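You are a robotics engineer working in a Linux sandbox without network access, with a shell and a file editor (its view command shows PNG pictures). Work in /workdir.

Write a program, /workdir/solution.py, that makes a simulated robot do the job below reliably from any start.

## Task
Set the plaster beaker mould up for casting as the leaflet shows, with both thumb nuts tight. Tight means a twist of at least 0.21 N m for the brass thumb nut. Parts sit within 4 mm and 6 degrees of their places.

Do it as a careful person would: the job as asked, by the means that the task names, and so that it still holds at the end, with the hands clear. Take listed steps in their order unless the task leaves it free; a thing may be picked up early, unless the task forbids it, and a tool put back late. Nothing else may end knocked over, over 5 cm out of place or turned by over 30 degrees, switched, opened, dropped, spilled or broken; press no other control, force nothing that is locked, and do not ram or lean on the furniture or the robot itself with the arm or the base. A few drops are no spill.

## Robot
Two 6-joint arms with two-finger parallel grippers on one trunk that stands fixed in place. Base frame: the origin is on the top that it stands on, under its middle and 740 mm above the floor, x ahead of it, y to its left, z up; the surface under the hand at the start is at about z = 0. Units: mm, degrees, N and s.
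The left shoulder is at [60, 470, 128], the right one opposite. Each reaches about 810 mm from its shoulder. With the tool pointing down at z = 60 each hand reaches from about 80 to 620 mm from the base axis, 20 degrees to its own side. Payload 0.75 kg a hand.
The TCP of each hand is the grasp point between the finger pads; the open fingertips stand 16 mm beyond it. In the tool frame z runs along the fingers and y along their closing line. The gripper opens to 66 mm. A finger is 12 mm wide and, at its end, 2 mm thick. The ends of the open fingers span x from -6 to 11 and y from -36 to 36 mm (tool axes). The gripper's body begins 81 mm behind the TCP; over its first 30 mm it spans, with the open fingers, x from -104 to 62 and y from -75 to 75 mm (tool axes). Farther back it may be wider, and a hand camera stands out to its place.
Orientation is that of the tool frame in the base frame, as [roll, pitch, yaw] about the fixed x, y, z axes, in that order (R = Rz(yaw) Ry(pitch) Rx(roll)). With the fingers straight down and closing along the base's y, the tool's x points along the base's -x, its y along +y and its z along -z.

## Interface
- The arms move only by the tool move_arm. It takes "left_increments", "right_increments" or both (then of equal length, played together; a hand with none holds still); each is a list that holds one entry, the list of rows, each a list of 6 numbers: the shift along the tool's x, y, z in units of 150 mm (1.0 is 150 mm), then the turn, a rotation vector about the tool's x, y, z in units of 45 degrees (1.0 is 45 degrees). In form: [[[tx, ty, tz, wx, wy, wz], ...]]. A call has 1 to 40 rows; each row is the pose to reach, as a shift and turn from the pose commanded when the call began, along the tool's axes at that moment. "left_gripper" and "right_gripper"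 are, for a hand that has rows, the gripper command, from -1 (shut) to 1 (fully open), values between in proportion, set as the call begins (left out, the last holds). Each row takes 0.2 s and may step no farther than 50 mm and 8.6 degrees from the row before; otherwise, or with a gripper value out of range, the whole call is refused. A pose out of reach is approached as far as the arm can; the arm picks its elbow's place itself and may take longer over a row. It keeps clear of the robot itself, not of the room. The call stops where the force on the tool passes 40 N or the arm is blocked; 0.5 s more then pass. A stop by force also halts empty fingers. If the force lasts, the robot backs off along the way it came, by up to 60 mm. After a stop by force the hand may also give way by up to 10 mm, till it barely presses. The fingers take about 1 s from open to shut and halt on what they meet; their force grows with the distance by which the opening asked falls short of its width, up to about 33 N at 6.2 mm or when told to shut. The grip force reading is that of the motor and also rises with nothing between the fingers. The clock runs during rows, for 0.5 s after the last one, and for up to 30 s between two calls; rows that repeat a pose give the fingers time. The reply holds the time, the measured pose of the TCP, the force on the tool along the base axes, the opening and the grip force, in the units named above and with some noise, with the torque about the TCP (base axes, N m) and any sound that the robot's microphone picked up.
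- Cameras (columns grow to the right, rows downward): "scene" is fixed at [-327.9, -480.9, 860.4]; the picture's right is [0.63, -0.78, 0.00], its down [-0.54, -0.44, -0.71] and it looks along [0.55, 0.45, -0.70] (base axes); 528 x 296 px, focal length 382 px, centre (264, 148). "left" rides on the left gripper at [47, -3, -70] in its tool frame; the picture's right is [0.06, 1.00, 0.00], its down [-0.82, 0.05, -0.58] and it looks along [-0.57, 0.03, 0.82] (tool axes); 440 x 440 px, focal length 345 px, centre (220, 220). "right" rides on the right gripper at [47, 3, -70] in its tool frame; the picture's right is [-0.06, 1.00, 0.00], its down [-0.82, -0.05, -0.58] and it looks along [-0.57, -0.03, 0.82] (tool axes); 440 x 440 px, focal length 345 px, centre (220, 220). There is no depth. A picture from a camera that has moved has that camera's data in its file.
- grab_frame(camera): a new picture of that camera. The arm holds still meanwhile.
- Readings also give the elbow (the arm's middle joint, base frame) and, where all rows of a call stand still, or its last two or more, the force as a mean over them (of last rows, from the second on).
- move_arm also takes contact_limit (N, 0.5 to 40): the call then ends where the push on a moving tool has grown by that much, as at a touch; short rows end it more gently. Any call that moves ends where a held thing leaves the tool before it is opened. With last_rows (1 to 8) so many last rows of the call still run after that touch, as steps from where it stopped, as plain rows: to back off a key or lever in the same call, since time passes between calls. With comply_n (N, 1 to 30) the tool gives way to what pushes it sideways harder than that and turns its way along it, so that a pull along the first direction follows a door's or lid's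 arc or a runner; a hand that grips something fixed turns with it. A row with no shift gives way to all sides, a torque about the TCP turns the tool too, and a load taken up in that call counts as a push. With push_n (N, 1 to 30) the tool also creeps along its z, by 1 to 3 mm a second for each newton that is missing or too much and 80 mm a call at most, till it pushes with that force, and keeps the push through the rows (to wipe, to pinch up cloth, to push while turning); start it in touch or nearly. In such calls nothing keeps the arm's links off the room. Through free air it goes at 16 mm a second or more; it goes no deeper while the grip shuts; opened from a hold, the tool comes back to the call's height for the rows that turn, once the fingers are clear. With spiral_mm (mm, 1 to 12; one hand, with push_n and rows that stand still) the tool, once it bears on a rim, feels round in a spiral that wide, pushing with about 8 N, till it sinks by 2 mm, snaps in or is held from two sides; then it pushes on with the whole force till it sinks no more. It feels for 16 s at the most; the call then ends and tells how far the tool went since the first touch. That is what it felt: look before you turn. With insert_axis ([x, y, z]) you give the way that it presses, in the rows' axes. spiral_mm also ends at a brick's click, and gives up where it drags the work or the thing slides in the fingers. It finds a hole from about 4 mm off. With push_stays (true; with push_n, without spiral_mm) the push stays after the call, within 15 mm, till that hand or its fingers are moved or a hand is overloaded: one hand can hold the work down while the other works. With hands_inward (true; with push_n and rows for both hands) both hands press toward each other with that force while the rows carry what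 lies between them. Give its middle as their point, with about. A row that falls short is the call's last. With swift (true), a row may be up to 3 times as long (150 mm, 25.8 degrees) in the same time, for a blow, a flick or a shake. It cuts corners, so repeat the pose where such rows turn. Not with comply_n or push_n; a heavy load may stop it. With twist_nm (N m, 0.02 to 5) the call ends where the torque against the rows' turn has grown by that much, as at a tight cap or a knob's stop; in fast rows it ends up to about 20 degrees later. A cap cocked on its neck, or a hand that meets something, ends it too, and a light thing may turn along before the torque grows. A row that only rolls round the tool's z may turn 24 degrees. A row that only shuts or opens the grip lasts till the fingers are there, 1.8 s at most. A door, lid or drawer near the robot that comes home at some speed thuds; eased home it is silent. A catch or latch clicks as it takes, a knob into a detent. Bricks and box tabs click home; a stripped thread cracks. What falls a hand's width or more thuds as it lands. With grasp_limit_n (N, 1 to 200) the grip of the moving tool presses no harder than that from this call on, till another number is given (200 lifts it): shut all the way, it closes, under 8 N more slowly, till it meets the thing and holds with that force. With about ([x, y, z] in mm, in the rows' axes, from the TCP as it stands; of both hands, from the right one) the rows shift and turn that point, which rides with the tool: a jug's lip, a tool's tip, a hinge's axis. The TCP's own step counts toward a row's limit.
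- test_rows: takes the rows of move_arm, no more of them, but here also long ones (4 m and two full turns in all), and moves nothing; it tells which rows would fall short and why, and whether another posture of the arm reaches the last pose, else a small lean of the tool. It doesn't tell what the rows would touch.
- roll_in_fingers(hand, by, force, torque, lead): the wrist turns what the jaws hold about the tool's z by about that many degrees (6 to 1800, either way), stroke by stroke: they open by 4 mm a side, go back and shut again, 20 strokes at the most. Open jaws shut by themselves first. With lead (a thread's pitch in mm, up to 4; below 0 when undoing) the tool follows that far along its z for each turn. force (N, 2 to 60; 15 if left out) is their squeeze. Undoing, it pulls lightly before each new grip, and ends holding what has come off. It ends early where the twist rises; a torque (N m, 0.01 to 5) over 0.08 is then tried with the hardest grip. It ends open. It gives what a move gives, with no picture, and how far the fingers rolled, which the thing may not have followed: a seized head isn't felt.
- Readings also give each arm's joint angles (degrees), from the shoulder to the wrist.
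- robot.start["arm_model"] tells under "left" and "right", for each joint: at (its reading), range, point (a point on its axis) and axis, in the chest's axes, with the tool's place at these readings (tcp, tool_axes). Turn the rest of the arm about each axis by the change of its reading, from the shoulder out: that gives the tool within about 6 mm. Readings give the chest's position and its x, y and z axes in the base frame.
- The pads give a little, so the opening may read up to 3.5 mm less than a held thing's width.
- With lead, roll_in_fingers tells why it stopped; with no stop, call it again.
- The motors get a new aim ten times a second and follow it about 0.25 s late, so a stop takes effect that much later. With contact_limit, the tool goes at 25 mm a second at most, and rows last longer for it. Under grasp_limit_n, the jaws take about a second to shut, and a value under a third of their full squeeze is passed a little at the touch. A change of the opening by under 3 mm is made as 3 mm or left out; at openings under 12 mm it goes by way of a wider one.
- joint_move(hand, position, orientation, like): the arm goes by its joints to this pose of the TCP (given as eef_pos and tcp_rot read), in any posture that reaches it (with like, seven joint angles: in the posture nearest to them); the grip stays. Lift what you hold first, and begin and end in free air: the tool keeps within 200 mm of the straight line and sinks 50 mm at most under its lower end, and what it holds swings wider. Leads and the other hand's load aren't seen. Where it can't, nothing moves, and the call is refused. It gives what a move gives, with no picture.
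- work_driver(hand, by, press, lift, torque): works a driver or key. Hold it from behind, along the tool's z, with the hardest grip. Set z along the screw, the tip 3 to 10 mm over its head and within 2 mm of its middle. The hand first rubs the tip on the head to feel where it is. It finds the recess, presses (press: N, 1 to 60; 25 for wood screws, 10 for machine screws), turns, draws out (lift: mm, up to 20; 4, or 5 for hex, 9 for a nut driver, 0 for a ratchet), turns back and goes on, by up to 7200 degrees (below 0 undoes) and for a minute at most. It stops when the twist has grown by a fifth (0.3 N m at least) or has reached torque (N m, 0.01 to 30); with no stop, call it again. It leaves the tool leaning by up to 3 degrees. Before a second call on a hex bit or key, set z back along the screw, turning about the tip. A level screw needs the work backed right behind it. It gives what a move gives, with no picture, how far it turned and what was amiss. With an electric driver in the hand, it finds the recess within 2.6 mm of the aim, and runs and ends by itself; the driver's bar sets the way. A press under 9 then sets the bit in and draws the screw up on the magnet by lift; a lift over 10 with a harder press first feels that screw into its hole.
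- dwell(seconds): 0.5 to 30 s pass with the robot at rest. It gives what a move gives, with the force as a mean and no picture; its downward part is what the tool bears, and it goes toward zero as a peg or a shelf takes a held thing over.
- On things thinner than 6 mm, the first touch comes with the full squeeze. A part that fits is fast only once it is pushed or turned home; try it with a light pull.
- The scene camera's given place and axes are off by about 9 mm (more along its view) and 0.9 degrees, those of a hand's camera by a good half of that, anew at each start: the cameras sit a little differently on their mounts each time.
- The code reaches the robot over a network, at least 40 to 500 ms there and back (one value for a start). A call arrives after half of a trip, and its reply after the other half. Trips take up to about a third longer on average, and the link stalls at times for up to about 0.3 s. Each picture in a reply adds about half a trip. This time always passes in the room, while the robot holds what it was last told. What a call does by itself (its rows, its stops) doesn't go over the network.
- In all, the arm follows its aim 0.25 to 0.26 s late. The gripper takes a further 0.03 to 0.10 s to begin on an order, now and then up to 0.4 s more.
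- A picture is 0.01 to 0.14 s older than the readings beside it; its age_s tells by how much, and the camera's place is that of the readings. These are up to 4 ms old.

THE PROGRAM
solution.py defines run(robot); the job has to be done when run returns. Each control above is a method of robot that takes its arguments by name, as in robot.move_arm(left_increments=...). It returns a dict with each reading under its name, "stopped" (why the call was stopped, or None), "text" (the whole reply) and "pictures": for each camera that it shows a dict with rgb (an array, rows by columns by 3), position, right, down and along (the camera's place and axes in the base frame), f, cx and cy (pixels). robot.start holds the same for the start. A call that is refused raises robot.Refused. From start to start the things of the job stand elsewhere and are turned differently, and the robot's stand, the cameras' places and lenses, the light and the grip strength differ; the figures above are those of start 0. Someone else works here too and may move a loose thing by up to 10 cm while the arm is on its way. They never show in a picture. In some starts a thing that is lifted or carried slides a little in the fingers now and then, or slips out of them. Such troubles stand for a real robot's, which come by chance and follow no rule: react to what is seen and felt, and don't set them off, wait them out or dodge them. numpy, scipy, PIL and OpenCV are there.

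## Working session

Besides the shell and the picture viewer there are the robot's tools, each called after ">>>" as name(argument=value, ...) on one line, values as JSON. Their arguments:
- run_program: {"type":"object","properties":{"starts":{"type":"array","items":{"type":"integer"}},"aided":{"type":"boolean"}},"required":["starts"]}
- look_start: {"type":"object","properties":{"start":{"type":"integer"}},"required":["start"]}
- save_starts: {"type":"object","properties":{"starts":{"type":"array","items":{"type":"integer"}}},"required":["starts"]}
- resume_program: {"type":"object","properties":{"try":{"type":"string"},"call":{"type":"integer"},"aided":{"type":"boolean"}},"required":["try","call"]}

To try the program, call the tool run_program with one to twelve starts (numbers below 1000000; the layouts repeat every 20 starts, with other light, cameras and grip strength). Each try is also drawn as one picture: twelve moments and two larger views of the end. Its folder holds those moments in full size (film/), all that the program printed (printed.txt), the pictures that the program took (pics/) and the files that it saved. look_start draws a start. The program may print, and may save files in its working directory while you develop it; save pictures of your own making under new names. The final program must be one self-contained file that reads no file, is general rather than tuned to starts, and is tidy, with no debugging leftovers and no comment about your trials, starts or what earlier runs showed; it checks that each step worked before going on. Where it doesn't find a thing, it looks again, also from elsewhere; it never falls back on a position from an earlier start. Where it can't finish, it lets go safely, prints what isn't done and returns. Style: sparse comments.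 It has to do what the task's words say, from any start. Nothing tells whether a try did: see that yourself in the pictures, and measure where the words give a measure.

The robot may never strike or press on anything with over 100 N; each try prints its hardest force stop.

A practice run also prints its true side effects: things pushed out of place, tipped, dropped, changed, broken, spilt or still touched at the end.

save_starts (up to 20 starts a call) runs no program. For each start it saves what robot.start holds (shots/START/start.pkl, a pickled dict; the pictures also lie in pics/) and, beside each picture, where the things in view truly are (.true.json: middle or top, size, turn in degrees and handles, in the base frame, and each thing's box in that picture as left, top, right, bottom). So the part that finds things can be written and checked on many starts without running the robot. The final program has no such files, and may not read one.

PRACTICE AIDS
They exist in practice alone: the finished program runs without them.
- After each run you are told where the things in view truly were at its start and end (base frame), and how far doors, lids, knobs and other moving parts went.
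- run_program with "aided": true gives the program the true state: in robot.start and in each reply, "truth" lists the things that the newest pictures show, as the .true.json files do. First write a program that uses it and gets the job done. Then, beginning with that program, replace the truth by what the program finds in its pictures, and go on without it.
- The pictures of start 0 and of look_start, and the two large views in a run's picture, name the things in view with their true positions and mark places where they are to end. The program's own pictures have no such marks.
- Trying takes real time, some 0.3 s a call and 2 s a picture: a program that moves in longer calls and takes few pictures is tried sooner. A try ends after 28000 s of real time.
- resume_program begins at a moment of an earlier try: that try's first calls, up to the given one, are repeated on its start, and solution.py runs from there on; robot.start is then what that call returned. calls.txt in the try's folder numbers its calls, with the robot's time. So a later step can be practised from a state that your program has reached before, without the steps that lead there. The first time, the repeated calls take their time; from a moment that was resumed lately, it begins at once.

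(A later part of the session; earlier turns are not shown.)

```bash
cd /workdir; cat src/d_*.py src/e_*.py src/f_*.py
```

```text
# ---------------------------------------------------------------- arms

class Arm:
    """One arm's geometry. Joints are waist, shoulder, elbow, forearm roll, wrist and tool roll."""

    # Joint offsets, camera mount, sag of shoulder and elbow, the arm's own mount.
    ERROR_SPREAD = [1, 0.6, 0.6, 3, 2.5, 2.5, 4, 4, 6, 0.5, 0.5, 0.5, 0.3, 0.3, 4, 4, 3, 0.3, 0.3, 0.1]
    LOWEST = np.array([-150, -70, 26, -80, 15, -164])
    HIGHEST = np.array([150, 63, 160, 80, 118, 164])

    def __init__(self, side, start):
        self.side = side
        model = start["arm_model"][side]
        _, shoulder, _, elbow, _, wrist, _ = np.array(model["point"], float)
        self.shoulder = shoulder + start["chest position"]
        self.upper, self.fore, self.hand = norm(elbow - shoulder), norm(wrist - elbow), norm(model["tcp"] - wrist)
        self.crook = np.degrees(np.arccos(unit(elbow - shoulder)[2])) - model["at"][1]
        self.errors = np.zeros(len(self.ERROR_SPREAD))
        self.read(start)
        self.given_mount = inv(self.forward(self.joints)) @ camera_pose(start["pictures"][side])
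        self.balance = np.ones(3, np.float32)

    def read(self, reply):
        side = self.side
        turn = Rotation.from_euler("xyz", reply[side + "_tcp_rot"], degrees=True).as_rotvec(degrees=True)
        self.joints = self.inverse(pose(reply[side + "_eef_pos"], turn))
        self.angles = [float(a) for a in reply[side + "_joint angles"]]
        self.width = float(reply[side + "_width"])
        self.force = np.array(reply[side + "_wrist_force"], float)
        self.torque = np.array(reply[side + "_torque"], float)

    def links(self, q):
        q = np.moveaxis(np.asarray(q, float), -1, 0)
        waist = spin(2, q[0])
        elbow = self.shoulder + (waist @ spin(1, q[1] + self.crook))[..., :3, 2] * self.upper
        T = waist @ spin(1, q[1] + q[2])
        wrist = elbow + T[..., :3, 2] * self.fore
        T = T @ spin(2, q[3]) @ spin(1, q[4]) @ spin(2, q[5])
        T[..., :3, 3] = wrist + T[..., :3, 2] * self.hand
        return elbow, wrist, T

    def forward(self, q):
        return self.links(q)[2]

    def inverse(self, T):
        w = T[..., :3, 3] - self.hand * T[..., :3, 2] - self.shoulder
        span = norm(w, axis=-1)
        waist = np.degrees(np.arctan2(w[..., 1], w[..., 0]))
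        slant = np.arccos(w[..., 2] / span)
        upper, fore = (np.degrees(slant + s * np.arccos(np.clip((a * a + span ** 2 - b * b) / (2 * a * span), -1, 1)))
                       for s, a, b in ((-1, self.upper, self.fore), (1, self.fore, self.upper)))
        M = np.swapaxes(spin(2, waist) @ spin(1, fore), -1, -2) @ T
        hand = np.degrees([np.arctan2(M[..., 1, 2], M[..., 0, 2]), np.arccos(np.clip(M[..., 2, 2], -1, 1)),
                           np.arctan2(M[..., 2, 1], -M[..., 2, 0])])
        return np.stack([waist, upper - self.crook, fore - upper + self.crook, *hand], -1)

    def misreading(self, q, errors):
        upper, fore = np.sin(np.radians(q[..., 1] + self.crook)), np.sin(np.radians(q[..., 1] + q[..., 2]))
        return errors[..., :6] + (errors[..., 12] * (upper + 0.7 * fore - 1))[..., None] * np.eye(6)[1] \
            + (errors[..., 13] * (fore - 1))[..., None] * np.eye(6)[2]

    def mount(self, errors=None):
        return self.given_mount @ nudge((self.errors if errors is None else errors)[..., 6:12])

    def stand(self, errors):
        return pose(self.shoulder) @ nudge(errors[..., 14:]) @ pose(-self.shoulder)

    def tool(self, q=None, errors=None):
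        """Where the tool truly is at the joint readings q."""
        q, errors = self.joints if q is None else q, self.errors if errors is None else errors
        return self.stand(errors) @ self.forward(q + self.misreading(q, errors))

    def camera(self, q, errors=None):
        return self.tool(q, errors) @ self.mount(errors)

    def solve(self, T):
        """The joint readings at which the tool truly is at T."""
        q = self.inverse(inv(self.stand(self.errors)) @ T)
        return q - self.misreading(q, self.errors)

    def reaches(self, q, spare=0):
        return ((q >= self.LOWEST + spare) & (q <= self.HIGHEST - spare)).all(-1)

    def strain(self, q):
        """Grows as the joints near their ends."""
        return (np.maximum(0, 2 - np.minimum(q - self.LOWEST, self.HIGHEST - q) / 10) ** 2).sum(-1)

    def bearing(self, place):
        way = place - self.shoulder
        return spin(2, np.degrees(np.arctan2(way[..., 1], way[..., 0])))

    def leaning(self, T):
        """The joints for the poses T, each leant as little as the arm's reach asks."""
        leans = np.array(sorted(range(-30, 52, 3), key=abs)).reshape(-1, *[1] * (T.ndim - 2))
        pivot = pose(point(T, (0, 0, 20))) @ self.bearing(T[..., :3, 3])
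        q = self.solve(pivot @ spin(1, -leans) @ inv(pivot) @ T)
        return np.take_along_axis(q, self.reaches(q).argmax(0)[None, ..., None], 0)[0]


class Stopped(Trouble):
    """A move ended before its end."""


def blend(A, B, shares):
    return A @ nudge(np.asarray(shares)[:, None] * between(A, B))


def eased(steps):
    t = np.arange(1, steps + 1) / steps
    return t * t * (3 - 2 * t) * 0.8 + 0.2 * t


class Hand(Arm):
    """Moves one arm. Its joints sag, and stick until the command leads them by a certain angle."""

    def __init__(self, robot, side):
        super().__init__(side, robot.start)
        self.robot, self.other, self.held = robot, None, None
        self.aim, self.aim_known = self.forward(self.joints), False
        self.learnt = np.zeros((2, 6))

    def lead(self, q, way):
        """How far the command has to lie from the joints q to move them that way."""
        load = np.sin(np.radians(q[..., 1:2] + self.crook)) * np.eye(6)[1]
        sag, stick = (0, 0.76, 0.3, 0, 0.05, 0) + 1.2 * load, (0.18, 0.8, 0.35, 0.1, 0.2, 0.2) + 0.5 * load
        if self.held:
            fore = np.sin(np.radians(q[..., 1:2] + q[..., 2:3]))
            sag = sag + self.held.kind.weight * (0.06 * load + fore * (0, 0.06, 0.02, 0, 0, 0))
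        return self.learnt[0] - sag + way * (stick + self.learnt[1])

    def call(self, control, **arguments):
        reply = getattr(self.robot, control)(**arguments)
        self.read(reply)
        self.other.read(reply)
        return reply

    def take_aim(self):
        """Makes the commanded pose known, in free air."""
        T = self.forward(self.joints + self.lead(self.joints, 0))
        self.call("joint_move", hand=self.side, position=T[:3, 3].tolist(), like=self.angles,
                  orientation=Rotation.from_matrix(T[:3, :3]).as_euler("xyz", degrees=True).tolist())
        self.aim, self.aim_known = T, True

    def play(self, aims, opening=None, **options):
        if opening is not None:
            options[self.side + "_gripper"] = float(np.clip(opening / WIDEST * 2 - 1, -1, 1))
        rows = []
        for A, B in zip([self.aim, *aims], aims):
            change = between(A, B)
            steps = int(max(norm(change[:3]) / 48, norm(change[3:]) / 8.3)) + 1
            rows += list(blend(A, B, np.arange(1, steps + 1) / steps))
        while rows:
            changes = between(self.aim, np.array(rows[:40]))
            count = np.argmax(np.r_[norm(changes[:, 3:], axis=1) > 168, True])
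            options[self.side + "_increments"] = [(changes[:count] / np.repeat([150, 45], 3)).tolist()]
            reply = self.call("move_arm", **options)
            self.aim, rows = rows[count - 1], rows[count:]
            if reply["stopped"] or "out of reach" in reply["text"]:
                for hand in (self, self.other):
                    hand.aim, hand.aim_known = hand.forward(hand.joints), False
                raise Stopped(reply["stopped"] or "out of reach")

    def follow(self, path, **options):
        """Goes through a list of joint readings."""
        path = np.vstack([self.joints, path])
        ways = np.sign(np.diff(path, axis=0))
        ways = np.vstack([ways[0], ways])
        before = self.inverse(self.aim)
        commands = np.where(np.ptp(path, axis=0) > 0.03, path + self.lead(path, ways), before)
        slack = abs(commands[0] - before).max() > 0.8
        rest = norm(np.ptp(path, axis=0)) > 3
        self.play(self.forward([*commands[0 if slack else 1:], *[commands[-1]] * int(rest)]), **options)
        moved = abs(path[-1] - path[max(0, len(path) - 3)]) > 0.03
        surprise = np.clip(path[-1] - self.joints, -0.5, 0.5) * moved
        self.learnt[0] = self.learnt[0] * (0.7 if rest else 1) + 0.3 * surprise
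        self.learnt[1] = np.clip(self.learnt[1] + 0.08 * surprise * ways[-1], -0.1, 0.5)

    def swing(self, *legs, pace=40, **options):
        """Goes along legs of joint readings, slowing down at the end of each."""
        path = [self.joints]
        for leg in filter(len, legs):
            corners = np.vstack([path[-1], leg])
            T = self.forward(np.linspace(corners[:-1], corners[1:], 9))
            change = between(T[:-1], T[1:])
            way = np.r_[0, np.maximum(norm(change[..., :3], axis=2), 5 * norm(change[..., 3:], axis=2)).sum(0).cumsum()]
            if way[-1] > 0.5:
                stops = way[-1] * eased(int(1.3 * way[-1] / pace) + 2)
                path += list(np.transpose([np.interp(stops, way, joint) for joint in corners.T]))
        self.follow(path[1:] or path, **options)

    def slide(self, T, pace=15, **options):
        """Goes along a straight line to the true pose T."""
        change = between(self.tool(), T)
        steps = int(1.3 * max(norm(change[:3]), 2 * norm(change[3:])) / pace) + 1
        self.follow(self.solve(blend(self.tool(), T, eased(steps))), **options)

    def steer(self, miss):
        """The shift of the command that takes a small miss out. The waist's slack has to be crossed for it."""
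        frame = spin(2, self.joints[0])[:3, :3]
        out, aside, _ = miss @ frame
        way = np.sign(aside) * (abs(aside) > 0.3)
        slack = np.radians(self.joints[0] + 0.15 * way - self.inverse(self.aim)[0])
        slack *= norm((self.aim[:3, 3] - self.shoulder)[:2])
        return frame @ (0.7 * out, way * max(way * (aside + slack), 0.7 * abs(aside)), 0)

    def wiggle(self, size):
        """Circles and twists with the wrist, so that a part that bears on a rim finds its way in."""
        a = np.linspace(0, 4 * np.pi, 21)[1:]
        turns = np.c_[np.zeros((20, 3)), np.cos(a), np.sin(a), 2 * np.sin(2.5 * a)]
        swell = np.minimum(1, 2 * np.sin(a / 4))[:, None]
        self.play(self.forward(self.inverse(self.aim) + np.degrees(size / self.hand) * swell * turns))

    def lower(self, T, tip, entry, home, until):
        """Steps down to the height until over the pose T, or till it bears on something, and gives the height reached.

        Above the height entry, the tool's point tip is kept over its place. Held up above the height home, it wiggles.
        """
        heights, free, wiggles = [np.inf, np.inf], [self.force[2]], [4.5, 3, 1.8]
        for _ in range(70):
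            miss = point(T, tip) - point(self.tool(), tip)
            height = -miss[2]
            heights.append(height)
            if height < until + 0.5:
                break
            if self.force[2] - np.median(free) > (1.5 if heights[-3] - height < 1.5 else 10):
                if height < home or not wiggles:
                    break
                self.wiggle(wiggles.pop())
                continue
            moving = heights[-2] - height > 1
            free += [self.force[2]] * int(moving)
            down = 5 if home + 6 < height < entry - 6 else np.clip(height - until, 1.5, 2.5)
            self.play([pose(self.steer(np.clip(miss, -2, 2)) * (moving and height > entry - 1) - down * UP) @ self.aim])
        return height

    def relax(self):
        self.play([self.forward(self.joints + self.lead(self.joints, 0))])

    def grip(self, opening, **options):
        self.play([self.aim] * 4, opening, **options)
        for _ in range(4):
            before = self.width
            if abs(before - opening) > 3:
                self.call("dwell", seconds=0.5)
            if abs(self.width - before) < 1:
                return

    def look(self):
        view = View(self, self.robot.grab_frame(camera=self.side)["pictures"][self.side])
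        self.joints = view.joints
        return view

    def posture(self, bearing, radius, height, lean):
        """Joints for a pose around the shoulder; the bearing counts toward the other arm."""
        turn = spin(2, -np.sign(self.shoulder[1]) * bearing)
        return self.inverse(pose(self.shoulder * (1, 1, 0)) @ turn @ pose((radius, 0, height)) @ spin(1, -lean) @ DOWN)


# ---------------------------------------------------------------- finding things

CELL = 5.0
AREA_LOW, AREA_CELLS = np.array([-20.0, -620.0]), (130, 250)


def plan_view(views, colour, height):
    """Over a grid at that height, how far the views agree on the colour."""
    total, count = np.zeros((2, *AREA_CELLS[::-1]), np.float32)
    grid = np.array([[CELL, 0, AREA_LOW[0]], [0, CELL, AREA_LOW[1]], [0, 0, height], [0, 0, 1]])
    cells = np.indices(total.shape)
    for view in views:
        lens = np.array([[view.focal, 0, view.centre[0], 0], [0, view.focal, view.centre[1], 0], [0, 0, 1, 0]])
        H = lens @ inv(view.camera) @ grid
        shown, alike = (cv2.warpPerspective(np.float32(image), H, AREA_CELLS, flags=cv2.WARP_INVERSE_MAP)
                        for image in (view.free, view.colours[colour]))
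        shown *= H[2, 0] * cells[1] + H[2, 1] * cells[0] + H[2, 2] > 20
        total, count = total + shown * alike, count + shown
    return (total + 0.1) / (count + 0.4)


def candidates(shape, views, rest, turns, most, others=()):
    """The poses, as turns and shifts of the pose rest, at which the shape's colour shows best."""
    poses = spin(2, np.asarray(turns, float)) @ rest
    spots = np.rint(apply(poses, np.vstack([shape.inner, shape.around])) / (CELL, CELL, 8)).astype(int)
    signs = [1] * len(shape.inner) + [-0.5] * len(shape.around)
    rim = abs(spots[..., :2]).max()
    vacant = np.ones(AREA_CELLS[::-1], np.float32)
    for other in others:
        behind = [(-12, 210 * s, 0) for s in SIDES] + [(300, 210 * s, 0) for s in SIDES]
        outline = (apply(other.pose, behind if other.shape is LEAFLET else other.shape.inner)[:, :2] - AREA_LOW) / CELL
        cv2.fillConvexPoly(vacant, cv2.convexHull(np.int32(outline.round())), 0)
    layers = {z: np.pad(vacant * plan_view(views, shape.colour, 8 * z), rim, constant_values=0.25)
              for z in np.unique(spots[..., 2])}
    score = np.array([sum(sign * layers[z][rim + y:, rim + x:][:AREA_CELLS[1], :AREA_CELLS[0]]
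                          for sign, (x, y, z) in zip(signs, spot)) for spot in spots]) / len(shape.inner)
    found = []
    while len(found) < most and score.max() > 0.3:
        k, y, x = np.unravel_index(score.argmax(), score.shape)
        found.append((score[k, y, x], pose((*(AREA_LOW + CELL * np.array([x, y])), 0)) @ poses[k]))
        score[np.arange(k - 4, k + 5) % len(poses), max(y - 4, 0):y + 5, max(x - 4, 0):x + 5] = 0
    return found


def best_views(shape, views, T, screens, most=3):
    def worth(view):
        near = norm(view.camera[:3, 3] - T[:3, 3])
        shown = view.free[view.index(view.pixels(apply(inv(view.camera) @ T, shape.inner)))].mean()
        return shown > 0.2 and shown * len(Fit(shape, [view], T, np.ones(6), screens).samples(2000)[0]) / near

    ranked = sorted(((worth(view), k) for k, view in enumerate(views)), reverse=True)[:most]
    return [views[k] for value, k in ranked if value > 0.3 * ranked[0][0]]


def search(shape, views, others, rests, turns, doubt, most=6):
    """The best fit of a shape that lies somewhere in the views, apart from the other things."""
    fits = []
    for rest in rests:
        found = candidates(shape, views, rest, turns, most, others)
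        for score, T in found:
            chosen = score > 0.7 * found[0][0] and best_views(shape, views, T, others)
            if chosen:
                fits += [Fit(shape, chosen, T, doubt, others).explore(seed=seed).adjust() for seed in range(2)]
    return max((fit for fit in fits if fit.count > shape.size), key=lambda fit: fit.quality, default=None)


class Calibration:
    """Both arms' errors and the base's place, kept together in one Kalman filter."""

    VIEW_DOUBT = np.diag([0.4, 0.4, 0.5, 0.12, 0.12, 0.1]) ** 2

    def __init__(self, arms):
        size = len(Arm.ERROR_SPREAD)
        self.slots = {arm.side: slice(size * k, size * k + size) for k, arm in enumerate(arms)}
        self.x = np.zeros(2 * size + 3)
        self.doubt = np.diag(np.square(2 * Arm.ERROR_SPREAD + [20, 20, 6]))
        for arm in arms:
            arm.errors = self.x[self.slots[arm.side]]

    def base(self, x=None):
        x = self.x if x is None else x
        return pose(x[..., -3:-1] @ np.eye(3)[:2] + BOARD_TOP * UP) @ spin(2, x[..., -1])

    def loosen(self, shift, turn):
        self.doubt[-3:, -3:] += np.diag([shift, shift, turn]) ** 2

    @staticmethod
    def slope(model, x):
        T = model(x + 0.01 * np.eye(len(x) + 1, len(x), -1))
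        return between(T[0], T[1:]).T / 0.01

    def update(self, model, seen, certainty, noise):
        noise = noise + inv(certainty / 3 + 1e-4 * np.eye(6))
        x = self.x
        for _ in range(4):
            J = self.slope(model, x)
            gain = self.doubt @ J.T @ inv(J @ self.doubt @ J.T + noise)
            x = self.x + gain @ (between(model(x), seen) + J @ (x - self.x))
        self.x[:] = x
        self.doubt = self.doubt - gain @ J @ self.doubt
        self.doubt = (self.doubt + self.doubt.T) / 2

    def see_fingers(self, views):
        arm, view = views[0].arm, copy(views[0])
        view.rgb, view.free = np.minimum(np.max([v.rgb for v in views], 0), 110), view.frame
        fits = [Fit(Fingers(view.width), [view], arm.tool(view.joints), [6, 6, 6, 0.5, 0.5, 0.5])
                .explore(9, 400, seed).adjust() for seed in range(4)]
        fit = max(fits, key=lambda f: f.support)
        if fit.support < 0.6:
            raise Trouble(f"the {arm.side} camera doesn't show its fingers")
        self.update(lambda x: inv(arm.mount(x[..., self.slots[arm.side]])), inv(view.camera) @ fit.pose,
                    fit.certainty, np.diag([0.1, 0.1, 0.1, 0.3, 0.3, 0.3]) ** 2)
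        arm.balance = GROUND / np.median(np.vstack([v.rgb[v.free] for v in views]), 0)
        return fit

    def see_base(self, view, screens=()):
        def model(x):
            return inv(view.arm.camera(view.joints, x[..., self.slots[view.arm.side]])) @ self.base(x)

        J = self.slope(model, self.x)
        doubt = 2 * (J @ self.doubt @ J.T + self.VIEW_DOUBT)
        wide = np.trace(doubt) > 30
        fits = [Fit(BASE, [view], self.base(), doubt, screens).explore(10 if wide else 4, 400 if wide else 150, seed)
                .adjust() for seed in range(4 if wide else 1)]
        fit = max(fits, key=lambda f: f.support)
        if fit.support < 0.5 or fit.count < 60:
            return None
        self.update(model, inv(view.camera) @ fit.pose, fit.certainty, self.VIEW_DOUBT)
        return fit
```

```bash
cd /workdir; cat src/g_*.py src/h_*.py
```

```text
# ---------------------------------------------------------------- parts

HOVER, HOOP_DROP, RELAY_COST = 10, 19, 12


class Kind:
    """How a part is handled.

    A pinch is the part's point between the fingertips and the tool's heading there. Entry is the height above its
    seat from which it is guided by its neighbours.
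    """

    def __init__(self, shape, symmetry, pinches, width, opening, entry, weight=0.5, squeeze=200, pad=(2.7, 0, 11)):
        self.shape, self.entry, self.weight = shape, entry, weight
        self.width, self.opening, self.squeeze = width, opening, squeeze
        self.twins = spin(2, np.arange(symmetry) * 360 / symmetry)
        self.turns = np.arange(0, 360 / symmetry, 5) if symmetry <= 2 else np.zeros(1)
        options = list(product(pinches, range(-36, 37, 6)))
        self.grips = np.array([pose(at) @ spin(2, turn) @ DOWN @ spin(1, lean) @ inv(pose(pad))
                               for (*at, turn), lean in options])
        self.costs = np.array([(lean / 12) ** 2 + (point(spin(2, -turn), at)[0] / 20) ** 2
                               for (*at, turn), lean in options])


KINDS = {
    "foot block": Kind(FOOT, 2, [(0, 0, 27.5, turn) for turn in range(0, 180, 10)], 49, 66, 8, 3.0),
    "half": Kind(HALF, 1, [(0, 32.2, 61, turn) for turn in (0, 180)], 14, 34, 13, 2.8),
    "hoop": Kind(HOOP, 2, [(x, 43.1, 15, turn) for x in (-20, 0, 20) for turn in (0, 180)]
                 + [(53.1, y, 15, turn) for y in (-24, 0, 24) for turn in (90, 270)], 6, 22, 27),
    "collar": Kind(COLLAR, 24, [(0, 24.7, 23, turn) for turn in (0, 180)], 20, 36, 10, 1.4),
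    "bar": Kind(BAR, 2, [(x, 0, 7.5, 0) for x in range(-45, 46, 15)], 44, 60, 33),
    "nut": Kind(NUT, 24, [(0, 0, 11.5, 0)], 29, 44, 18, pad=(0, 0, 9)),
    "funnel": Kind(FUNNEL, 24, [(0, 0, 46, 0)], 56, 66, 20, squeeze=10),
}


class Part(Thing):
    def __init__(self, name, where):
        self.name, self.kind = name, KINDS[name]
        super().__init__(self.kind.shape, where)

    def nearest_twin(self, where, goal):
        """The pose where, turned within the part's symmetry as near to the goal as it comes."""
        turn, period = heading(inv(where) @ goal), 360 / len(self.kind.twins)
        return where @ spin(2, turn if period < 180 else period * round(turn / period))


# ---------------------------------------------------------------- planning

def gripper_balls(width):
    """Balls that fill the gripper, as rows of centre (tool frame) and radius."""
    balls = []
    for back in (1, 4, 8, 14, 22, 32, 44, 58, 74):
        flare = min(back, 52)
        radius = 1 + 0.17 * flare
        balls += [(x, side * (width / 2 + 0.09 * flare + radius), FINGER_TIP - back, radius + 0.03 * flare)
                  for x in np.linspace(radius - 2.3 - 0.36 * flare, 7.8 + 0.3 * flare - radius, 3) for side in SIDES]
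    balls += [(x, y, -87, 21) for x in (-10, 10) for y in range(-60, 61, 20)]
    balls += [(x, 0, -81, 19) for x in (36, 50)]
    balls += [(x, y, z, 22) for x in (-90, -66) for y in (-11, 11) for z in (-99, -122)]
    return np.array(balls + [(0, 0, z, 45) for z in (-125, -160, -200)])


class Room:
    """The things on the bench, and the ways among them."""

    FAR = 40.0

    def __init__(self, hands):
        self.hands, self.level = hands, []
        self.fixtures = [Thing(TRUNK, pose())] + [Thing(COLUMN, pose(hand.shoulder * (1, 1, 0))) for hand in hands]
        self.things = []

    def besides(self, *things):
        return [thing for thing in self.things if thing not in things]

    def gap(self, points, radii, things):
        """The least distance, up to FAR, from each set of balls to the things."""
        radii = np.broadcast_to(radii, points.shape[:-1])
        gaps = np.full(radii.shape, self.FAR)
        for thing in things + self.fixtures:
            p = apply(inv(thing.pose), points)
            near = np.maximum(thing.shape.lo - p, p - thing.shape.hi).max(-1) - radii < gaps
            if near.any():
                gaps[near] = np.minimum(gaps[near], thing.shape.distance(p[near]) - radii[near])
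        return gaps.min(-1)

    def tool_gap(self, T, width, things):
        balls = gripper_balls(width)
        points = apply(T, balls[:, :3])
        above = points[..., 2] - balls[:, 3] - BOARD_TOP
        return np.minimum(self.gap(points, balls[:, 3], things), above[..., balls[:, 2] < -10].min(-1))

    def arm_gap(self, hand, q):
        """The room around the forearm, the gripper and what it holds, at the joints q."""
        things, T = self.besides(hand.held), hand.tool(q)
        gaps = [self.tool_gap(T, hand.width if hand.held else WIDEST, things),
                self.gap(np.linspace(*hand.links(q)[:2], 8, axis=-2), 35, things)]
        if hand.held:
            gaps.append(self.gap(apply(T @ hand.held.local, hand.held.shape.outer), 3, things))
        return np.min(gaps, 0)

    def route(self, hand, q):
        """A low way to the joints q that has room, as legs of joints: up, across and down."""
        ends = hand.tool(np.array([hand.joints, q]))
        length = norm(ends[0, :2, 3] - ends[1, :2, 3])
        stations = hand.tool(np.linspace(hand.joints, q, int(max(length / 15, abs(q - hand.joints).max() / 8)) + 2))
        hang = apply(hand.held.local, hand.held.shape.outer)[:, 2].max() if hand.held else 80
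        heights = np.arange(max(ends[:, 2, 3].min(), (BOARD_TOP + 24 + hang) * (length > 50)), 400, 12)
        grid = hand.leaning(raised(stations[:, None], heights - stations[:, 2, 3:]))
        room = np.where(hand.reaches(grid), np.minimum(self.arm_gap(hand, grid), 20), -np.inf)
        level = room.argmax(1)
        level[[0, -1]] = np.maximum(level[[0, -1]], abs(heights - ends[:, 2, 3:]).argmin(1))
        level = np.max([level, np.r_[level[1:], 0], np.r_[0, level[:-1]]], 0)
        level = np.minimum(np.maximum.accumulate(level), np.maximum.accumulate(level[::-1])[::-1])
        level = abs(np.arange(len(heights)) - level[:, None] + 99 * (room < room.max(1, keepdims=True) - 8)).argmin(1)
        if room[np.arange(len(grid)), level].min() < 5:
            raise Trouble("there is no free way")
        up, down = (hand.leaning(raised(T, np.arange(10, heights[k] - T[2, 3], 10))) for T, k in zip(ends, level[[0, -1]]))
        across = grid[np.arange(len(grid)), level][int(not len(up)):]
        return [up, across, [*down[::-1], q]] if len(down) else [up, [*across[:-1], q], []]

    def effort(self, hand, part, where, rise, grips):
        """What it costs to hold the part at that pose, by twin and grip; infinite where it can't be done."""
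        T = where @ part.kind.twins[:, None] @ grips
        q, high = hand.solve(T), hand.solve(raised(T, rise))
        able = hand.reaches(q, 3) & hand.reaches(high, 3)
        costs = np.full(able.shape, np.inf)
        if able.any():
            heights = np.array([0, 15, 35, 60, 90, 125])
            gaps = self.tool_gap(raised(T[able], heights[:, None]), part.kind.opening, self.besides(part))
            gap = np.minimum(gaps[0] + 1.5, gaps[1:].min(0))
            costs[able] = np.where(gap > 1, 30 / np.maximum(gap, 1), np.inf) + hand.strain(high[able]) \
                + (tilt(T[able] @ DOWN) / 25) ** 2 + (5 * T[able][:, 2, 1]) ** 2
        return costs

    def placing(self, hand, part, goal, grips):
        """The effort of seating the part."""
        drop = HOOP_DROP if part.shape is HOOP else 0
        return self.effort(hand, part, raised(goal, drop), part.kind.entry + HOVER - drop, grips)

    def spots(self, part):
        """Free places on the level board, the roomiest first."""
        hull = cv2.convexHull(np.float32(self.level))
        grid = product(*(np.arange(lo, hi, 25) for lo, hi in zip(hull.min(0)[0], hull.max(0)[0])))
        inside = [(x, y, BOARD_TOP) for x, y in grid if cv2.pointPolygonTest(hull, (float(x), float(y)), True) > 10]
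        poses = pose(np.reshape(inside, (-1, 1, 3))) @ spin(2, part.kind.turns[::6]) @ pose(part.shape.middle * (-1, -1, 0))
        poses = poses.reshape(-1, 4, 4)
        gaps = self.gap(apply(poses, np.vstack([part.shape.outer, part.shape.middle])), 0, self.besides(part))
        return poses[gaps > 12], gaps[gaps > 12]

    def plan(self, part, goal):
        """The hand, the twin and the grip to take the part with, and a spot to put it down at first if need be."""
        kind = part.kind
        takes = [self.effort(hand, part, part.pose, 30, kind.grips) + kind.costs for hand in self.hands]
        seats = [self.placing(hand, part, goal, kind.grips).min(0) for hand in self.hands]
        plans = [(take + seat, hand, None) for hand, take, seat in zip(self.hands, takes, seats)]
        if min(costs.min() for costs, _, _ in plans) > np.min(takes) + np.min(seats + kind.costs) + RELAY_COST:
            spots, gaps = self.spots(part)
            needed = [hand.shoulder for hand, take, seat in zip(self.hands, takes, seats)
                      if take.min() <= np.min(takes) or (seat + kind.costs).min() <= np.min(seats + kind.costs)]
            reach = norm(spots[:, None, :2, 3] - np.array(needed)[:, :2], axis=2)
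            for k in np.argsort(abs(reach - 400).max(1) - 3 * gaps)[:40]:
                there = [self.effort(hand, part, spots[k], 30, kind.grips).min(0) for hand in self.hands]
                rest = np.min(np.add(there, seats) + kind.costs) + RELAY_COST + 60 / gaps[k]
                plans += [(take + put + rest, hand, spots[k]) for hand, take, put in zip(self.hands, takes, there)]
        costs, hand, spot = min(plans, key=lambda plan: plan[0].min())
        if np.isinf(costs.min()):
            raise Trouble(f"no grip takes the {part.name} to its place")
        twin, grip = np.unravel_index(costs.argmin(), costs.shape)
        return hand, kind.twins[twin] @ kind.grips[grip], spot

    def plan_strokes(self, nut):
        """The hand, the grip at a stroke's start and the stroke's angle for turning a nut clockwise."""
        kind, plans = nut.kind, []
        for hand, steps in product(self.hands, (12, 8, 6)):
            costs = self.effort(hand, nut, nut.pose, 20, kind.grips) + kind.costs
            roll = hand.solve(nut.pose @ kind.twins[:, None] @ kind.grips)[..., 5]
            costs = np.mean([np.roll(costs, k, 0) for k in range(steps + 1)], 0) + 60 / steps
            costs[np.roll(roll, steps, 0) < roll] = np.inf
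            twin, grip = np.unravel_index(costs.argmin(), costs.shape)
            plans.append((costs.min(), hand, kind.twins[twin] @ kind.grips[grip], steps * 360 / len(kind.twins)))
        cost, *plan = min(plans, key=lambda plan: plan[0])
        if np.isinf(cost):
            raise Trouble("no hand can turn the nut")
        return plan


# ---------------------------------------------------------------- looking

REST = (0, 200, 300, -18)
SURVEY = [(35, 200, 300, -18), (70, 200, 300, -18), (70, 380, 290, -10), (48, 380, 290, -10), (25, 350, 290, -14)]
GOOD_FIT = 0.52


def upright(T, about):
    """The pose T, turned about that point of it till its z is up."""
    centre, axis = pose(point(T, about)), unit(np.cross(T[:3, 2], UP))
    return centre @ pose(turn=axis * tilt(T)) @ inv(centre) @ T


def leaflets(views):
    return [Thing(LEAFLET, where) for _, where in candidates(LEAFLET, views, spin(1, 27), range(-20, 21, 2), 1)]


class Scout(Room):
    """Moves the cameras about and keeps the room's picture up to date."""

    def __init__(self, hands):
        super().__init__(hands)
        self.calibration = Calibration(hands)
        self.base = Thing(BASE, self.calibration.base(), self.calibration.base)

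    def go(self, hand, q, **options):
        if not hand.reaches(q, -2):
            raise Trouble(f"a place is out of the {hand.side} arm's reach")
        self.park(hand.other)
        self.travel(hand, q, **options)

    def park(self, hand):
        if abs(hand.joints - hand.posture(*REST)).max() > 10:
            self.travel(hand, hand.posture(*REST))

    def travel(self, hand, q, opening=None):
        """Goes by a free way. The fingers take the opening once they are up."""
        up, across, down = self.route(hand, q)
        if len(up) and opening is not None and abs(opening - hand.width) > 3:
            hand.swing(up)
            up = []
        if not hand.aim_known:
            hand.swing(up, across, opening=opening)
            hand.take_aim()
            up, across = [], across[-1:]
        hand.swing(up, across, down, opening=opening)

    def view_of(self, hand, target, distances, worth):
        """Looks at the target from the free place that is worth most, by its camera pose and joints."""
        lean, sway, roll, distance = np.array(list(product(range(-20, 50, 5), range(-30, 31, 10),
                                                           range(-135, 136, 45), distances))).T
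        T = hand.bearing(target) @ spin(1, -lean) @ spin(0, sway) @ DOWN @ spin(2, roll)
        cameras = T @ hand.mount()
        T[:, :3, 3] = target - cameras[:, :3, 3] - distance[:, None] * (cameras[:, :3, :3] @ (0, -0.12, 0.99))
        q = hand.solve(T)
        q = q[hand.reaches(q, 8)]
        for k in np.argsort(-worth(hand.camera(q), q))[:300]:
            if self.arm_gap(hand, q[k]) > 35:
                self.go(hand, q[k], opening=WIDEST)
                return [hand.look()]
        return []

    def survey(self):
        views = []
        for hand in self.hands:
            rest = hand.posture(*REST)
            hand.swing([np.r_[hand.joints[0], rest[1:5], hand.joints[5]]], [rest])
            hand.take_aim()
        for hand in self.hands:
            for place in SURVEY:
                hand.swing([hand.posture(*place)])
                views.append(hand.look())
            hand.swing([hand.posture(*REST)])
            self.calibration.see_fingers(views[-len(SURVEY):])
        return views

    def find_base(self, views):
        found = candidates(PLATE, views, pose(BOARD_TOP * UP), range(0, 180, 4), 1)
        if not found:
            raise Trouble("the base is not in sight")
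        self.calibration.x[-3:] = *found[0][1][:2, 3], heading(found[0][1])
        self.things = [self.base] + leaflets(views)
        close = []
        for hand, (roll, lean) in product(self.hands, [(-135, 25), (-45, 10), (45, 10), (135, 25)]):
            for view in self.view_of(hand, point(self.base.pose, 48 * UP), (300, 330, 360), lambda _, q: -abs(
                    q[:, 5] - roll) - abs(180 - q[:, [1, 2, 4]].sum(1) - lean) - 0.4 * abs(q[:, 3])):
                close.append((view, self.calibration.see_base(view)))
        for view in [view for view, fit in close if not fit] + views:
            self.calibration.see_base(view)
        if {view.arm for view, fit in close if fit} != set(self.hands):
            raise Trouble("the base doesn't show clearly")
        views += [view for view, _ in close]
        self.things = [self.base] + leaflets(views)
        self.level += list(apply(self.base.pose, PLATE.inner)[:, :2])

    def find_label(self, views):
        """Turns the base's frame so that the label is on its -y side."""
        faces = np.array([[(x, 69.8 * side, z) for x in range(-40, 41, 5) for z in (8, 12)] for side in SIDES])

        def size(cameras, side):
            eye = point(inv(self.base.pose) @ cameras, (0, 0, 0)) - (0, 70 * side, 10)
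            return 7000 * side * eye[..., 1] / norm(eye, axis=-1) ** 2

        for attempt in range(5):
            vote = 0
            for view, (side, face) in product(views, zip(SIDES, faces)):
                camera, spots = view.camera, apply(self.base.pose, face)
                at = view.index(view.pixels(apply(inv(camera), spots)))
                shown = view.free[at]
                for thing in self.besides(self.base):
                    shown &= ~thing.shape.hides(apply(inv(thing.pose), spots), point(inv(thing.pose), camera[:3, 3]), -3)
                vote += side * max(0, size(camera, side) - 5) * (shown * (2 * view.colours["blue"][at] - 1)).mean()
            if abs(vote) > 1.5:
                self.calibration.x[-1] += 180 * (vote < 0)
                return
            side = SIDES[(self.base.pose[0, 1] < 0) ^ (attempt // 2 % 2)]
            target = point(self.base.pose, (0, 70 * side, 10))
            hand = sorted(self.hands, key=lambda h: -size(pose(h.shoulder), side))[attempt % 2]
            views += self.view_of(hand, target, (220, 270, 320), lambda cameras, _: size(cameras, side))
        raise Trouble("the base's label doesn't show")

    def search(self, shape, turns, views, others):
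        fit = search(shape, views, others, [pose(BOARD_TOP * UP)], turns, [5, 5, 4, 20, 20, 1] if shape is NUT else [5, 5, 4, 6, 6, 5])
        return self.levelled(fit, others) if fit and fit.quality > GOOD_FIT else None

    def levelled(self, fit, others):
        """The fitted pose, or the level one next to it if that suits as well."""
        level = Fit(fit.shape, [view for view, _, _ in fit.views], upright(fit.pose, fit.shape.hi * UP),
                    [3, 3, 3, 0.2, 0.2, fit.doubt[5, 5] ** 0.5], others).adjust()
        return level.pose if level.quality > fit.quality - 0.04 else fit.pose

    def find_parts(self, views, names):
        parts = []
        for name in names:
            kind = KINDS[name]
            where = self.search(kind.shape, kind.turns, views, self.things)
            if where is None:
                raise Trouble(f"the {name} is not in sight")
            parts.append(Part(name, where))
            self.things.append(parts[-1])
            if name == "funnel":
                where = self.search(RING, [0], views, self.things)
                self.things += [] if where is None else [Thing(RING, where)]
        self.level += [thing.middle[:2] for thing in self.things if tilt(thing.pose) < 2 and thing.pose[2, 3] > 8]
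        return parts

    def relocate(self, part):
        """Finds a part that has moved, looking where it was and then all over the bench."""
        was, views = part.middle * (1, 1, 0) + 30 * UP, []
        near, far = sorted(self.hands, key=lambda hand: norm(hand.shoulder - was))
        for roll in (-45, 45):
            views += self.view_of(near, was, (300, 340), lambda cameras, q: -abs(q[:, 5] - roll) - 0.3 * abs(q[:, 3])
                                  - 0.1 * norm(cameras[:, :2, 3] - was[:2], axis=1))
        for hand in (near, far, None):
            where = self.search(part.shape, part.kind.turns, views, self.besides(part))
            if where is not None:
                return part.put(where)
            for place in SURVEY if hand else ():
                self.go(hand, hand.posture(*place), opening=WIDEST)
                views.append(hand.look())
        raise Trouble(f"the {part.name} is not in sight")

    def refit(self, part, views, shift, turn, guesses=()):
        """The part's best fit near its known pose or near one of the guesses."""
        doubt, fits = [shift] * 3 + [turn, turn, turn if len(part.kind.turns) > 1 else 0.01], []
        for guess, seed in product([part.pose, *guesses], range(3)):
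            fit = Fit(part.shape, views, guess, doubt, self.besides(part))
            fits.append(fit.explore(seed=seed).adjust() if seed else fit.adjust((8, 5, 3, 2)))
        return max(fits, key=lambda fit: fit.quality - 0.005 * np.sum(np.square(fit.x / doubt)))
```

```bash
cd /workdir; cat src/i_*.py; cat dev/tail.py dev/build.sh dev/resume.py dev/ed.py dev/log.py
```

```text
# ---------------------------------------------------------------- the job

# Each step's part, its seat on the base, and the earlier steps whose parts it has to line up with.
STEPS = {
    "foot block": ("foot block", pose((0, 0, 22)), []),
    "rear half": ("half", pose((0, 0, 42)), ["foot block"]),
    "front half": ("half", pose((0, 0.5, 42), (0, 0, 180)), ["rear half"]),
    "hoop": ("hoop", pose((0, 0.25, 90)), ["rear half", "front half"]),
    "collar": ("collar", pose((0, 0.25, 107)), ["rear half", "front half"]),
    "bar": ("bar", pose((0, 0, 145)), []),
    "first nut": ("nut", pose((STUD_X, 0, 160)), []),
    "second nut": ("nut", pose((-STUD_X, 0, 160)), []),
    "funnel": ("funnel", pose((0, 0, 137)), ["bar"]),
}
PITCH, TIGHT, WRIST_FRICTION = 1.25, 0.21, 0.05


class Job(Scout):
    def __init__(self, hands):
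        super().__init__(hands)
        self.loose, self.placed = [], {}

    def goal(self, step):
        _, seat, guides = STEPS[step]
        offsets = [between(pose(), self.placed[guide].local @ inv(STEPS[guide][1])) for guide in guides]
        return self.base.pose @ nudge(np.mean(offsets or [np.zeros(6)], 0) * (1, 1, 0, 0, 0, 1)) @ seat

    def take(self, hand, part, grip):
        kind, views = part.kind, []
        for height in (58, 0):
            self.go(hand, hand.leaning(raised(part.pose @ pose(32 * UP) @ grip, height)), opening=kind.opening)
            views.append(hand.look())
            fit = self.refit(part, views[-1:], 3, 4)
            if fit.quality < 0.45:
                raise Trouble(f"the {part.name} isn't where it was")
            part.put(fit.pose)
        both = self.refit(part, views, 2, 3)
        part.put(self.levelled(both if both.quality > fit.quality - 0.15 else fit, self.besides(part)))
        hand.slide(part.pose @ pose(24 * UP) @ grip)
        hand.slide(part.pose @ grip, 8)
        hand.grip(0, grasp_limit_n=kind.squeeze)
        if not -5 < hand.width - kind.width < 3:
            raise Trouble(f"the grip missed the {part.name}")
        hand.held = part
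        part.put(part.pose, hand.tool)
        part.local[1, 3] -= (part.local @ grip)[1, 3]
        hand.slide(raised(hand.tool(), 26), 10)
        self.see_held(hand, hand.look())

    def see_held(self, hand, view):
        fit = self.refit(hand.held, [view], 2, 3)
        hand.held.put(fit.pose, hand.tool)

    def set_down(self, hand, goal, entry, home, until):
        part, kind, release = hand.held, hand.held.kind, max(until, 0)
        costs = self.effort(hand, part, raised(goal(), release), entry + HOVER - release, inv(part.local)[None])[:, 0]
        rolls = hand.solve(goal() @ kind.twins @ inv(part.local))[:, 5]
        twin = kind.twins[np.argmin(costs + abs(rolls - hand.joints[5]) / 60)]
        aside = 8 * (part.shape is HALF)

        def tool(height, out=0):
            return goal() @ pose((0, out, height)) @ twin @ inv(part.local)

        self.go(hand, hand.leaning(tool(entry + HOVER + 12 + aside, aside)))
        view = hand.look()
        self.see_held(hand, view)
        self.calibration.see_base(view, self.besides(self.base))
        hand.slide(tool(entry + HOVER), 8)
        height = hand.lower(tool(0), part.local[:3, 3], entry, home, until)
        self.release(hand)
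        return height

    def release(self, hand):
        part, hand.held = hand.held, None
        part.put(part.pose)
        hand.relax()
        hand.grip(part.kind.opening)

    def inspect(self, hand, part, step):
        """Looks at a part on the base. Gives how far its worst point is beside and above its seat."""
        T = hand.tool()
        T[:3, 3] = point(self.goal(step), part.shape.middle * (1, 1, 2)) + 65 * UP
        self.go(hand, hand.leaning(T), opening=WIDEST)
        view = hand.look()
        self.calibration.see_base(view, self.besides(self.base))
        goal = self.goal(step)
        part.put(part.nearest_twin(part.pose, goal))
        part.put(self.refit(part, [view], 2, 2, blend(part.pose, goal, [0.5, 1])).pose, self.base.frame)
        off = apply(part.pose, part.shape.outer) - apply(goal, part.shape.outer)
        return norm(off[:, :2], axis=1).max(), off[:, 2].max()

    def tighten(self, nut):
        hand, grip, sweep = self.plan_strokes(nut)
        twists = []

        def tool(angle, height=0):
            return raised(nut.pose, height) @ spin(2, -angle) @ grip

        def turn(start, end, **options):
            hand.follow(hand.solve(tool(np.linspace(start, end, int(abs(end - start) / 7.6) + 2)[1:])), **options)

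        for stroke in range(int(10 * 360 / sweep)):
            if stroke and hand.aim_known:
                turn(sweep, 0)
            else:
                self.go(hand, hand.leaning(tool(0, 30)), opening=nut.kind.opening)
                seen = self.refit(nut, [hand.look()], 1.5, 0.2)
                nut.put(pose(seen.pose[:3, 3]) @ spin(2, heading(nut.pose)), self.base.frame)
                hand.slide(tool(0, 18))
                hand.slide(tool(0), 6)
            hand.grip(0, grasp_limit_n=nut.kind.squeeze)
            if abs(hand.width - nut.kind.width) > 5:
                raise Trouble("the grip missed the nut")
            angle = 0
            while angle < sweep - 3:
                try:
                    turn(angle, min(sweep, angle + (5 if twists else 60)), twist_nm=0.2)
                except Stopped:
                    pass
                angle = (30 - heading(inv(nut.pose) @ hand.tool() @ inv(grip))) % 360 - 30
                twist = hand.torque[2] - WRIST_FRICTION
                twists = twists + [twist] if max([twist] + twists[-4:]) > 0.09 else []
                if len(twists) > 2 and np.mean(twists[-3:]) > (TIGHT + 0.5 if len(twists) < 16 else TIGHT + 0.02):
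                    print("tight", hand.side, round(tilt(grip @ DOWN)), stroke * sweep + round(angle), nut.local[2, 3].round(1), (100 * np.array(twists)).round().astype(int))
                    hand.relax()
                    hand.grip(nut.kind.opening)
                    return
            hand.relax()
            hand.grip(nut.kind.opening)
            nut.put(raised(nut.pose, -PITCH * angle / 360), self.base.frame)
        raise Trouble("the nut doesn't come tight")

    def install(self, part, step):
        for _ in range(3):
            hand, grip, spot = self.plan(part, self.goal(step))
            self.take(hand, part, grip)
            if spot is None:
                break
            self.set_down(hand, lambda: spot, 0, np.inf, -16)
        home, until = (HOOP_DROP + 3, HOOP_DROP) if part.shape is HOOP else (3.5, -10)
        height = self.set_down(hand, lambda: self.goal(step), part.kind.entry, home, until)
        beside, above = self.inspect(hand, part, step)
        print(step[:6], hand.side[0], len(_L), "h%.1f" % height, "off %.1f %.1f" % (beside, above), between(self.goal(step), part.pose)[[0, 1, 2, 5]].round(1))
        return beside < 3.5 and above < 3.5

    def work(self):
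        views = self.survey()
        self.find_base(views)
        self.loose = self.find_parts(views, ["foot block", "half", "half", "collar", "bar", "hoop", "funnel", "nut", "nut"])
        self.find_label(views)
        for step, (name, _, _) in STEPS.items():
            part = next(part for part in self.loose if part.name == name)
            self.loose.remove(part)
            for attempt in range(3):
                try:
                    if self.install(part, step):
                        break
                except Trouble as trouble:
                    print(name, len(_L), str(trouble)[:70])
                    for hand in self.hands:
                        if hand.held and hand.width > 3:
                            return
                        hand.held = None
                        if hand.width < part.kind.opening - 3:
                            hand.grip(part.kind.opening)
                    part.put(part.pose)
                    self.relocate(part)
            else:
                return
            self.placed[step] = part
            if name == "nut":
                self.tighten(part)
        for hand in self.hands:
            self.park(hand)


def run(robot):
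    hands = [Hand(robot, side) for side in ("left", "right")]
    hands[0].other, hands[1].other = hands[::-1]
    Job(hands).work()

import pickle as _pk, time as _tm, traceback as _tb
_L=[];_F=[]
class _Rec:
    def __init__(s,robot):
        s._r=robot;s.start=robot.start;s.Refused=robot.Refused;_L.append(('start',{},s._slim(robot.start)))
    def _slim(s,r):
        r=dict(r)
        if r.get('pictures'): r['pictures']={k:{a:b for a,b in p.items() if a!='rgb'} for k,p in r['pictures'].items()}
        return r
    def __getattr__(s,name):
        f=getattr(s._r,name)
        def g(**kw):
            import sys;fr=sys._getframe(1);who=[]
            while fr and fr.f_code.co_name!='run': who.append(fr.f_code.co_name);fr=fr.f_back
            try: r=f(**kw)
            except s.Refused as e:
                _L.append((name,kw,str(e)));raise
            _L.append((name,kw,dict(s._slim(r),who=who)));return r
        return g
def _wrap(cls,name,after):
    f=getattr(cls,name)
    def w(*a,**k):
        r=f(*a,**k);after(r,*a);return r
    setattr(cls,name,w)
def _sn(shape): return next(k for k,v in globals().items() if v is shape)
def _fit(tag,f):
    if f is None: _F.append(dict(tag=tag,n=len(_L)-1,shape=None));return
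    _F.append(dict(tag=tag,n=len(_L)-1,shape=_sn(f.shape),pose=f.pose,guess=f.guess,q=f.quality,support=f.support,count=f.count,x=f.x,doubt=f.doubt,cal=_J[0].calibration.x.copy(),caldoubt=_J[0].calibration.doubt.copy(),level=_J[0].level,
        balance=[h.balance for h in _J[0].hands],things=[(_sn(t.shape),t.pose) for t in _J[0].things],views=[(v.n,v.width) for v,b,s in f.views]))
def _who():
    import sys;return sys._getframe(3).f_code.co_name
_J=[]
_wrap(View,'__init__',lambda r,s,*a:setattr(s,'n',len(_L)-1))
_wrap(Scout,'__init__',lambda r,s,*a:_J.append(s))
_wrap(Scout,'refit',lambda r,*a:_fit(_who(),r))
_wrap(Calibration,'see_base',lambda r,*a:_fit('base',r))
_run=run
def run(robot):
    try: _run(_Rec(robot))
    except Exception: print(*[f"{f.name}:{f.lineno}" for f in _tb.extract_tb(__import__("sys").exc_info()[2])][2:],_tb.format_exc().strip().split("\n")[-1][:200])
    finally: _pk.dump(_L,open('trace.pkl','wb'));_pk.dump(_F,open('fits.pkl','wb'))
cd /workdir; cat src/*.py "$@" > solution.py; python3 -m py_compile solution.py
# usage: resume.py RUN CALL script.py  -> solution.py whose run() restores the Job J and calls test(J)
import sys,pickle,base64,zlib,os
run,call,script=sys.argv[1],int(sys.argv[2]),sys.argv[3]
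L=pickle.load(open(f'/workdir/runs/{run}/trace.pkl','rb'));f=[f for f in pickle.load(open(f'/workdir/runs/{run}/fits.pkl','rb')) if f['shape'] and f['n']<=call][-1]
st={k:v for k,v in L[0][2].items() if k not in('truth','text')}
blob=base64.b64encode(zlib.compress(pickle.dumps((st,f)))).decode()
open('/tmp/res.py','w').write(open(script).read()+f'''
def run(robot):
    import base64,zlib
    st,f=_pk.loads(zlib.decompress(base64.b64decode("{blob}")));robot.start=st;_L[0]=('start',{{}},dict(st,resumed=len(_L[0][2].get('pictures') or ()) and list(_L[0][2]['pictures'])))
    H=[Hand(robot,s) for s in('left','right')];H[0].other,H[1].other=H[::-1];J=Job(H);C=J.calibration;C.x[:]=f['cal'];C.doubt=f.get('caldoubt',C.doubt*1e-4);J.level=f.get('level',[])
    for h,b in zip(H,f['balance']):h.balance=b
    H[0].call('dwell',seconds=.5);J.things=[J.base];J.parts=[]
    for h in H:h.aim=h.forward(h.joints)
    for s,T in f['things']:
        if s=='BASE':continue
        if s==f['shape'] and norm(T-f['guess'])<1e-6:T=f['pose']
        n=[k for k in KINDS if KINDS[k].shape is globals()[s]];t=Part(n[0],T) if n else Thing(globals()[s],T);J.things.append(t);J.parts+=[t]*len(n)
        if T[2,3]>28 and norm((T-J.base.pose)[:2,3])<100:t.put(T,J.base.frame)
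    test(J)
''')
os.system('sh /workdir/dev/build.sh /tmp/res.py dev/tail.py')
def sub(f,*pairs):
    f='/workdir/src/'+[n for n in __import__('os').listdir('/workdir/src') if n.startswith(f+'_')][0] if len(f)==1 else f
    s=open(f).read()
    for a,b in zip(pairs[::2],pairs[1::2]):
        if isinstance(a,tuple):
            i=s.index(a[0]);j=s.index(a[1],i+1) if a[1] else len(s);s=s[:i]+b+s[j:];continue
        assert s.count(a)==1,(f,a,s.count(a));s=s.replace(a,b)
    open(f,'w').write(s)
# usage: log.py RUN from to : readings per call (true tool pose by the latest calibration)
exec(open('/workdir/dev/lib.py').read())
run=sys.argv[1];a,b=int(sys.argv[2]),int(sys.argv[3]);L=pickle.load(open(f'/workdir/runs/{run}/trace.pkl','rb'));F=[f for f in pickle.load(open(f'/workdir/runs/{run}/fits.pkl','rb')) if f['shape']]
st=L[0][2] if 'arm_model' in L[0][2] and L[0][2].get('pictures') else pickle.load(open('/workdir/shots/0/start.pkl','rb'))
arms={h:Arm(h,st) for h in('left','right')};C=Calibration(list(arms.values()));h='left'
for n,(name,kw,r) in enumerate(L):
    h=kw.get('hand') or kw.get('camera') or ('left' if 'left_increments' in kw else 'right' if 'right_increments' in kw else h)
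    if not a<=n<=b:continue
    if isinstance(r,str):print(n,name,r);continue
    who=[w for w in r['who'] if w not in('call','play','follow','w')][:2]
    if name=='grab_frame':
        print(n,'pic',*[(t['centre'],t['yaw'],t['tilt']) for t in r.get('truth') or [] if len(sys.argv)>4 and sys.argv[4] in t['name']]);continue
    f=[f for f in F if f['n']<n]
    if f:C.x[:]=f[-1]['cal']
    A=arms[h];A.read(r);T=A.tool();print(n,h[0],'/'.join(who),T[:3,3].round(1),'t%.0f'%tilt(T@DOWN),'F',A.force.round(1),'Tz',A.torque[2],'w',A.width,r[h+'_grasp_force'],(r['stopped'] or '')[:70],r.get('sound') or r.get('sounds') or '')
```

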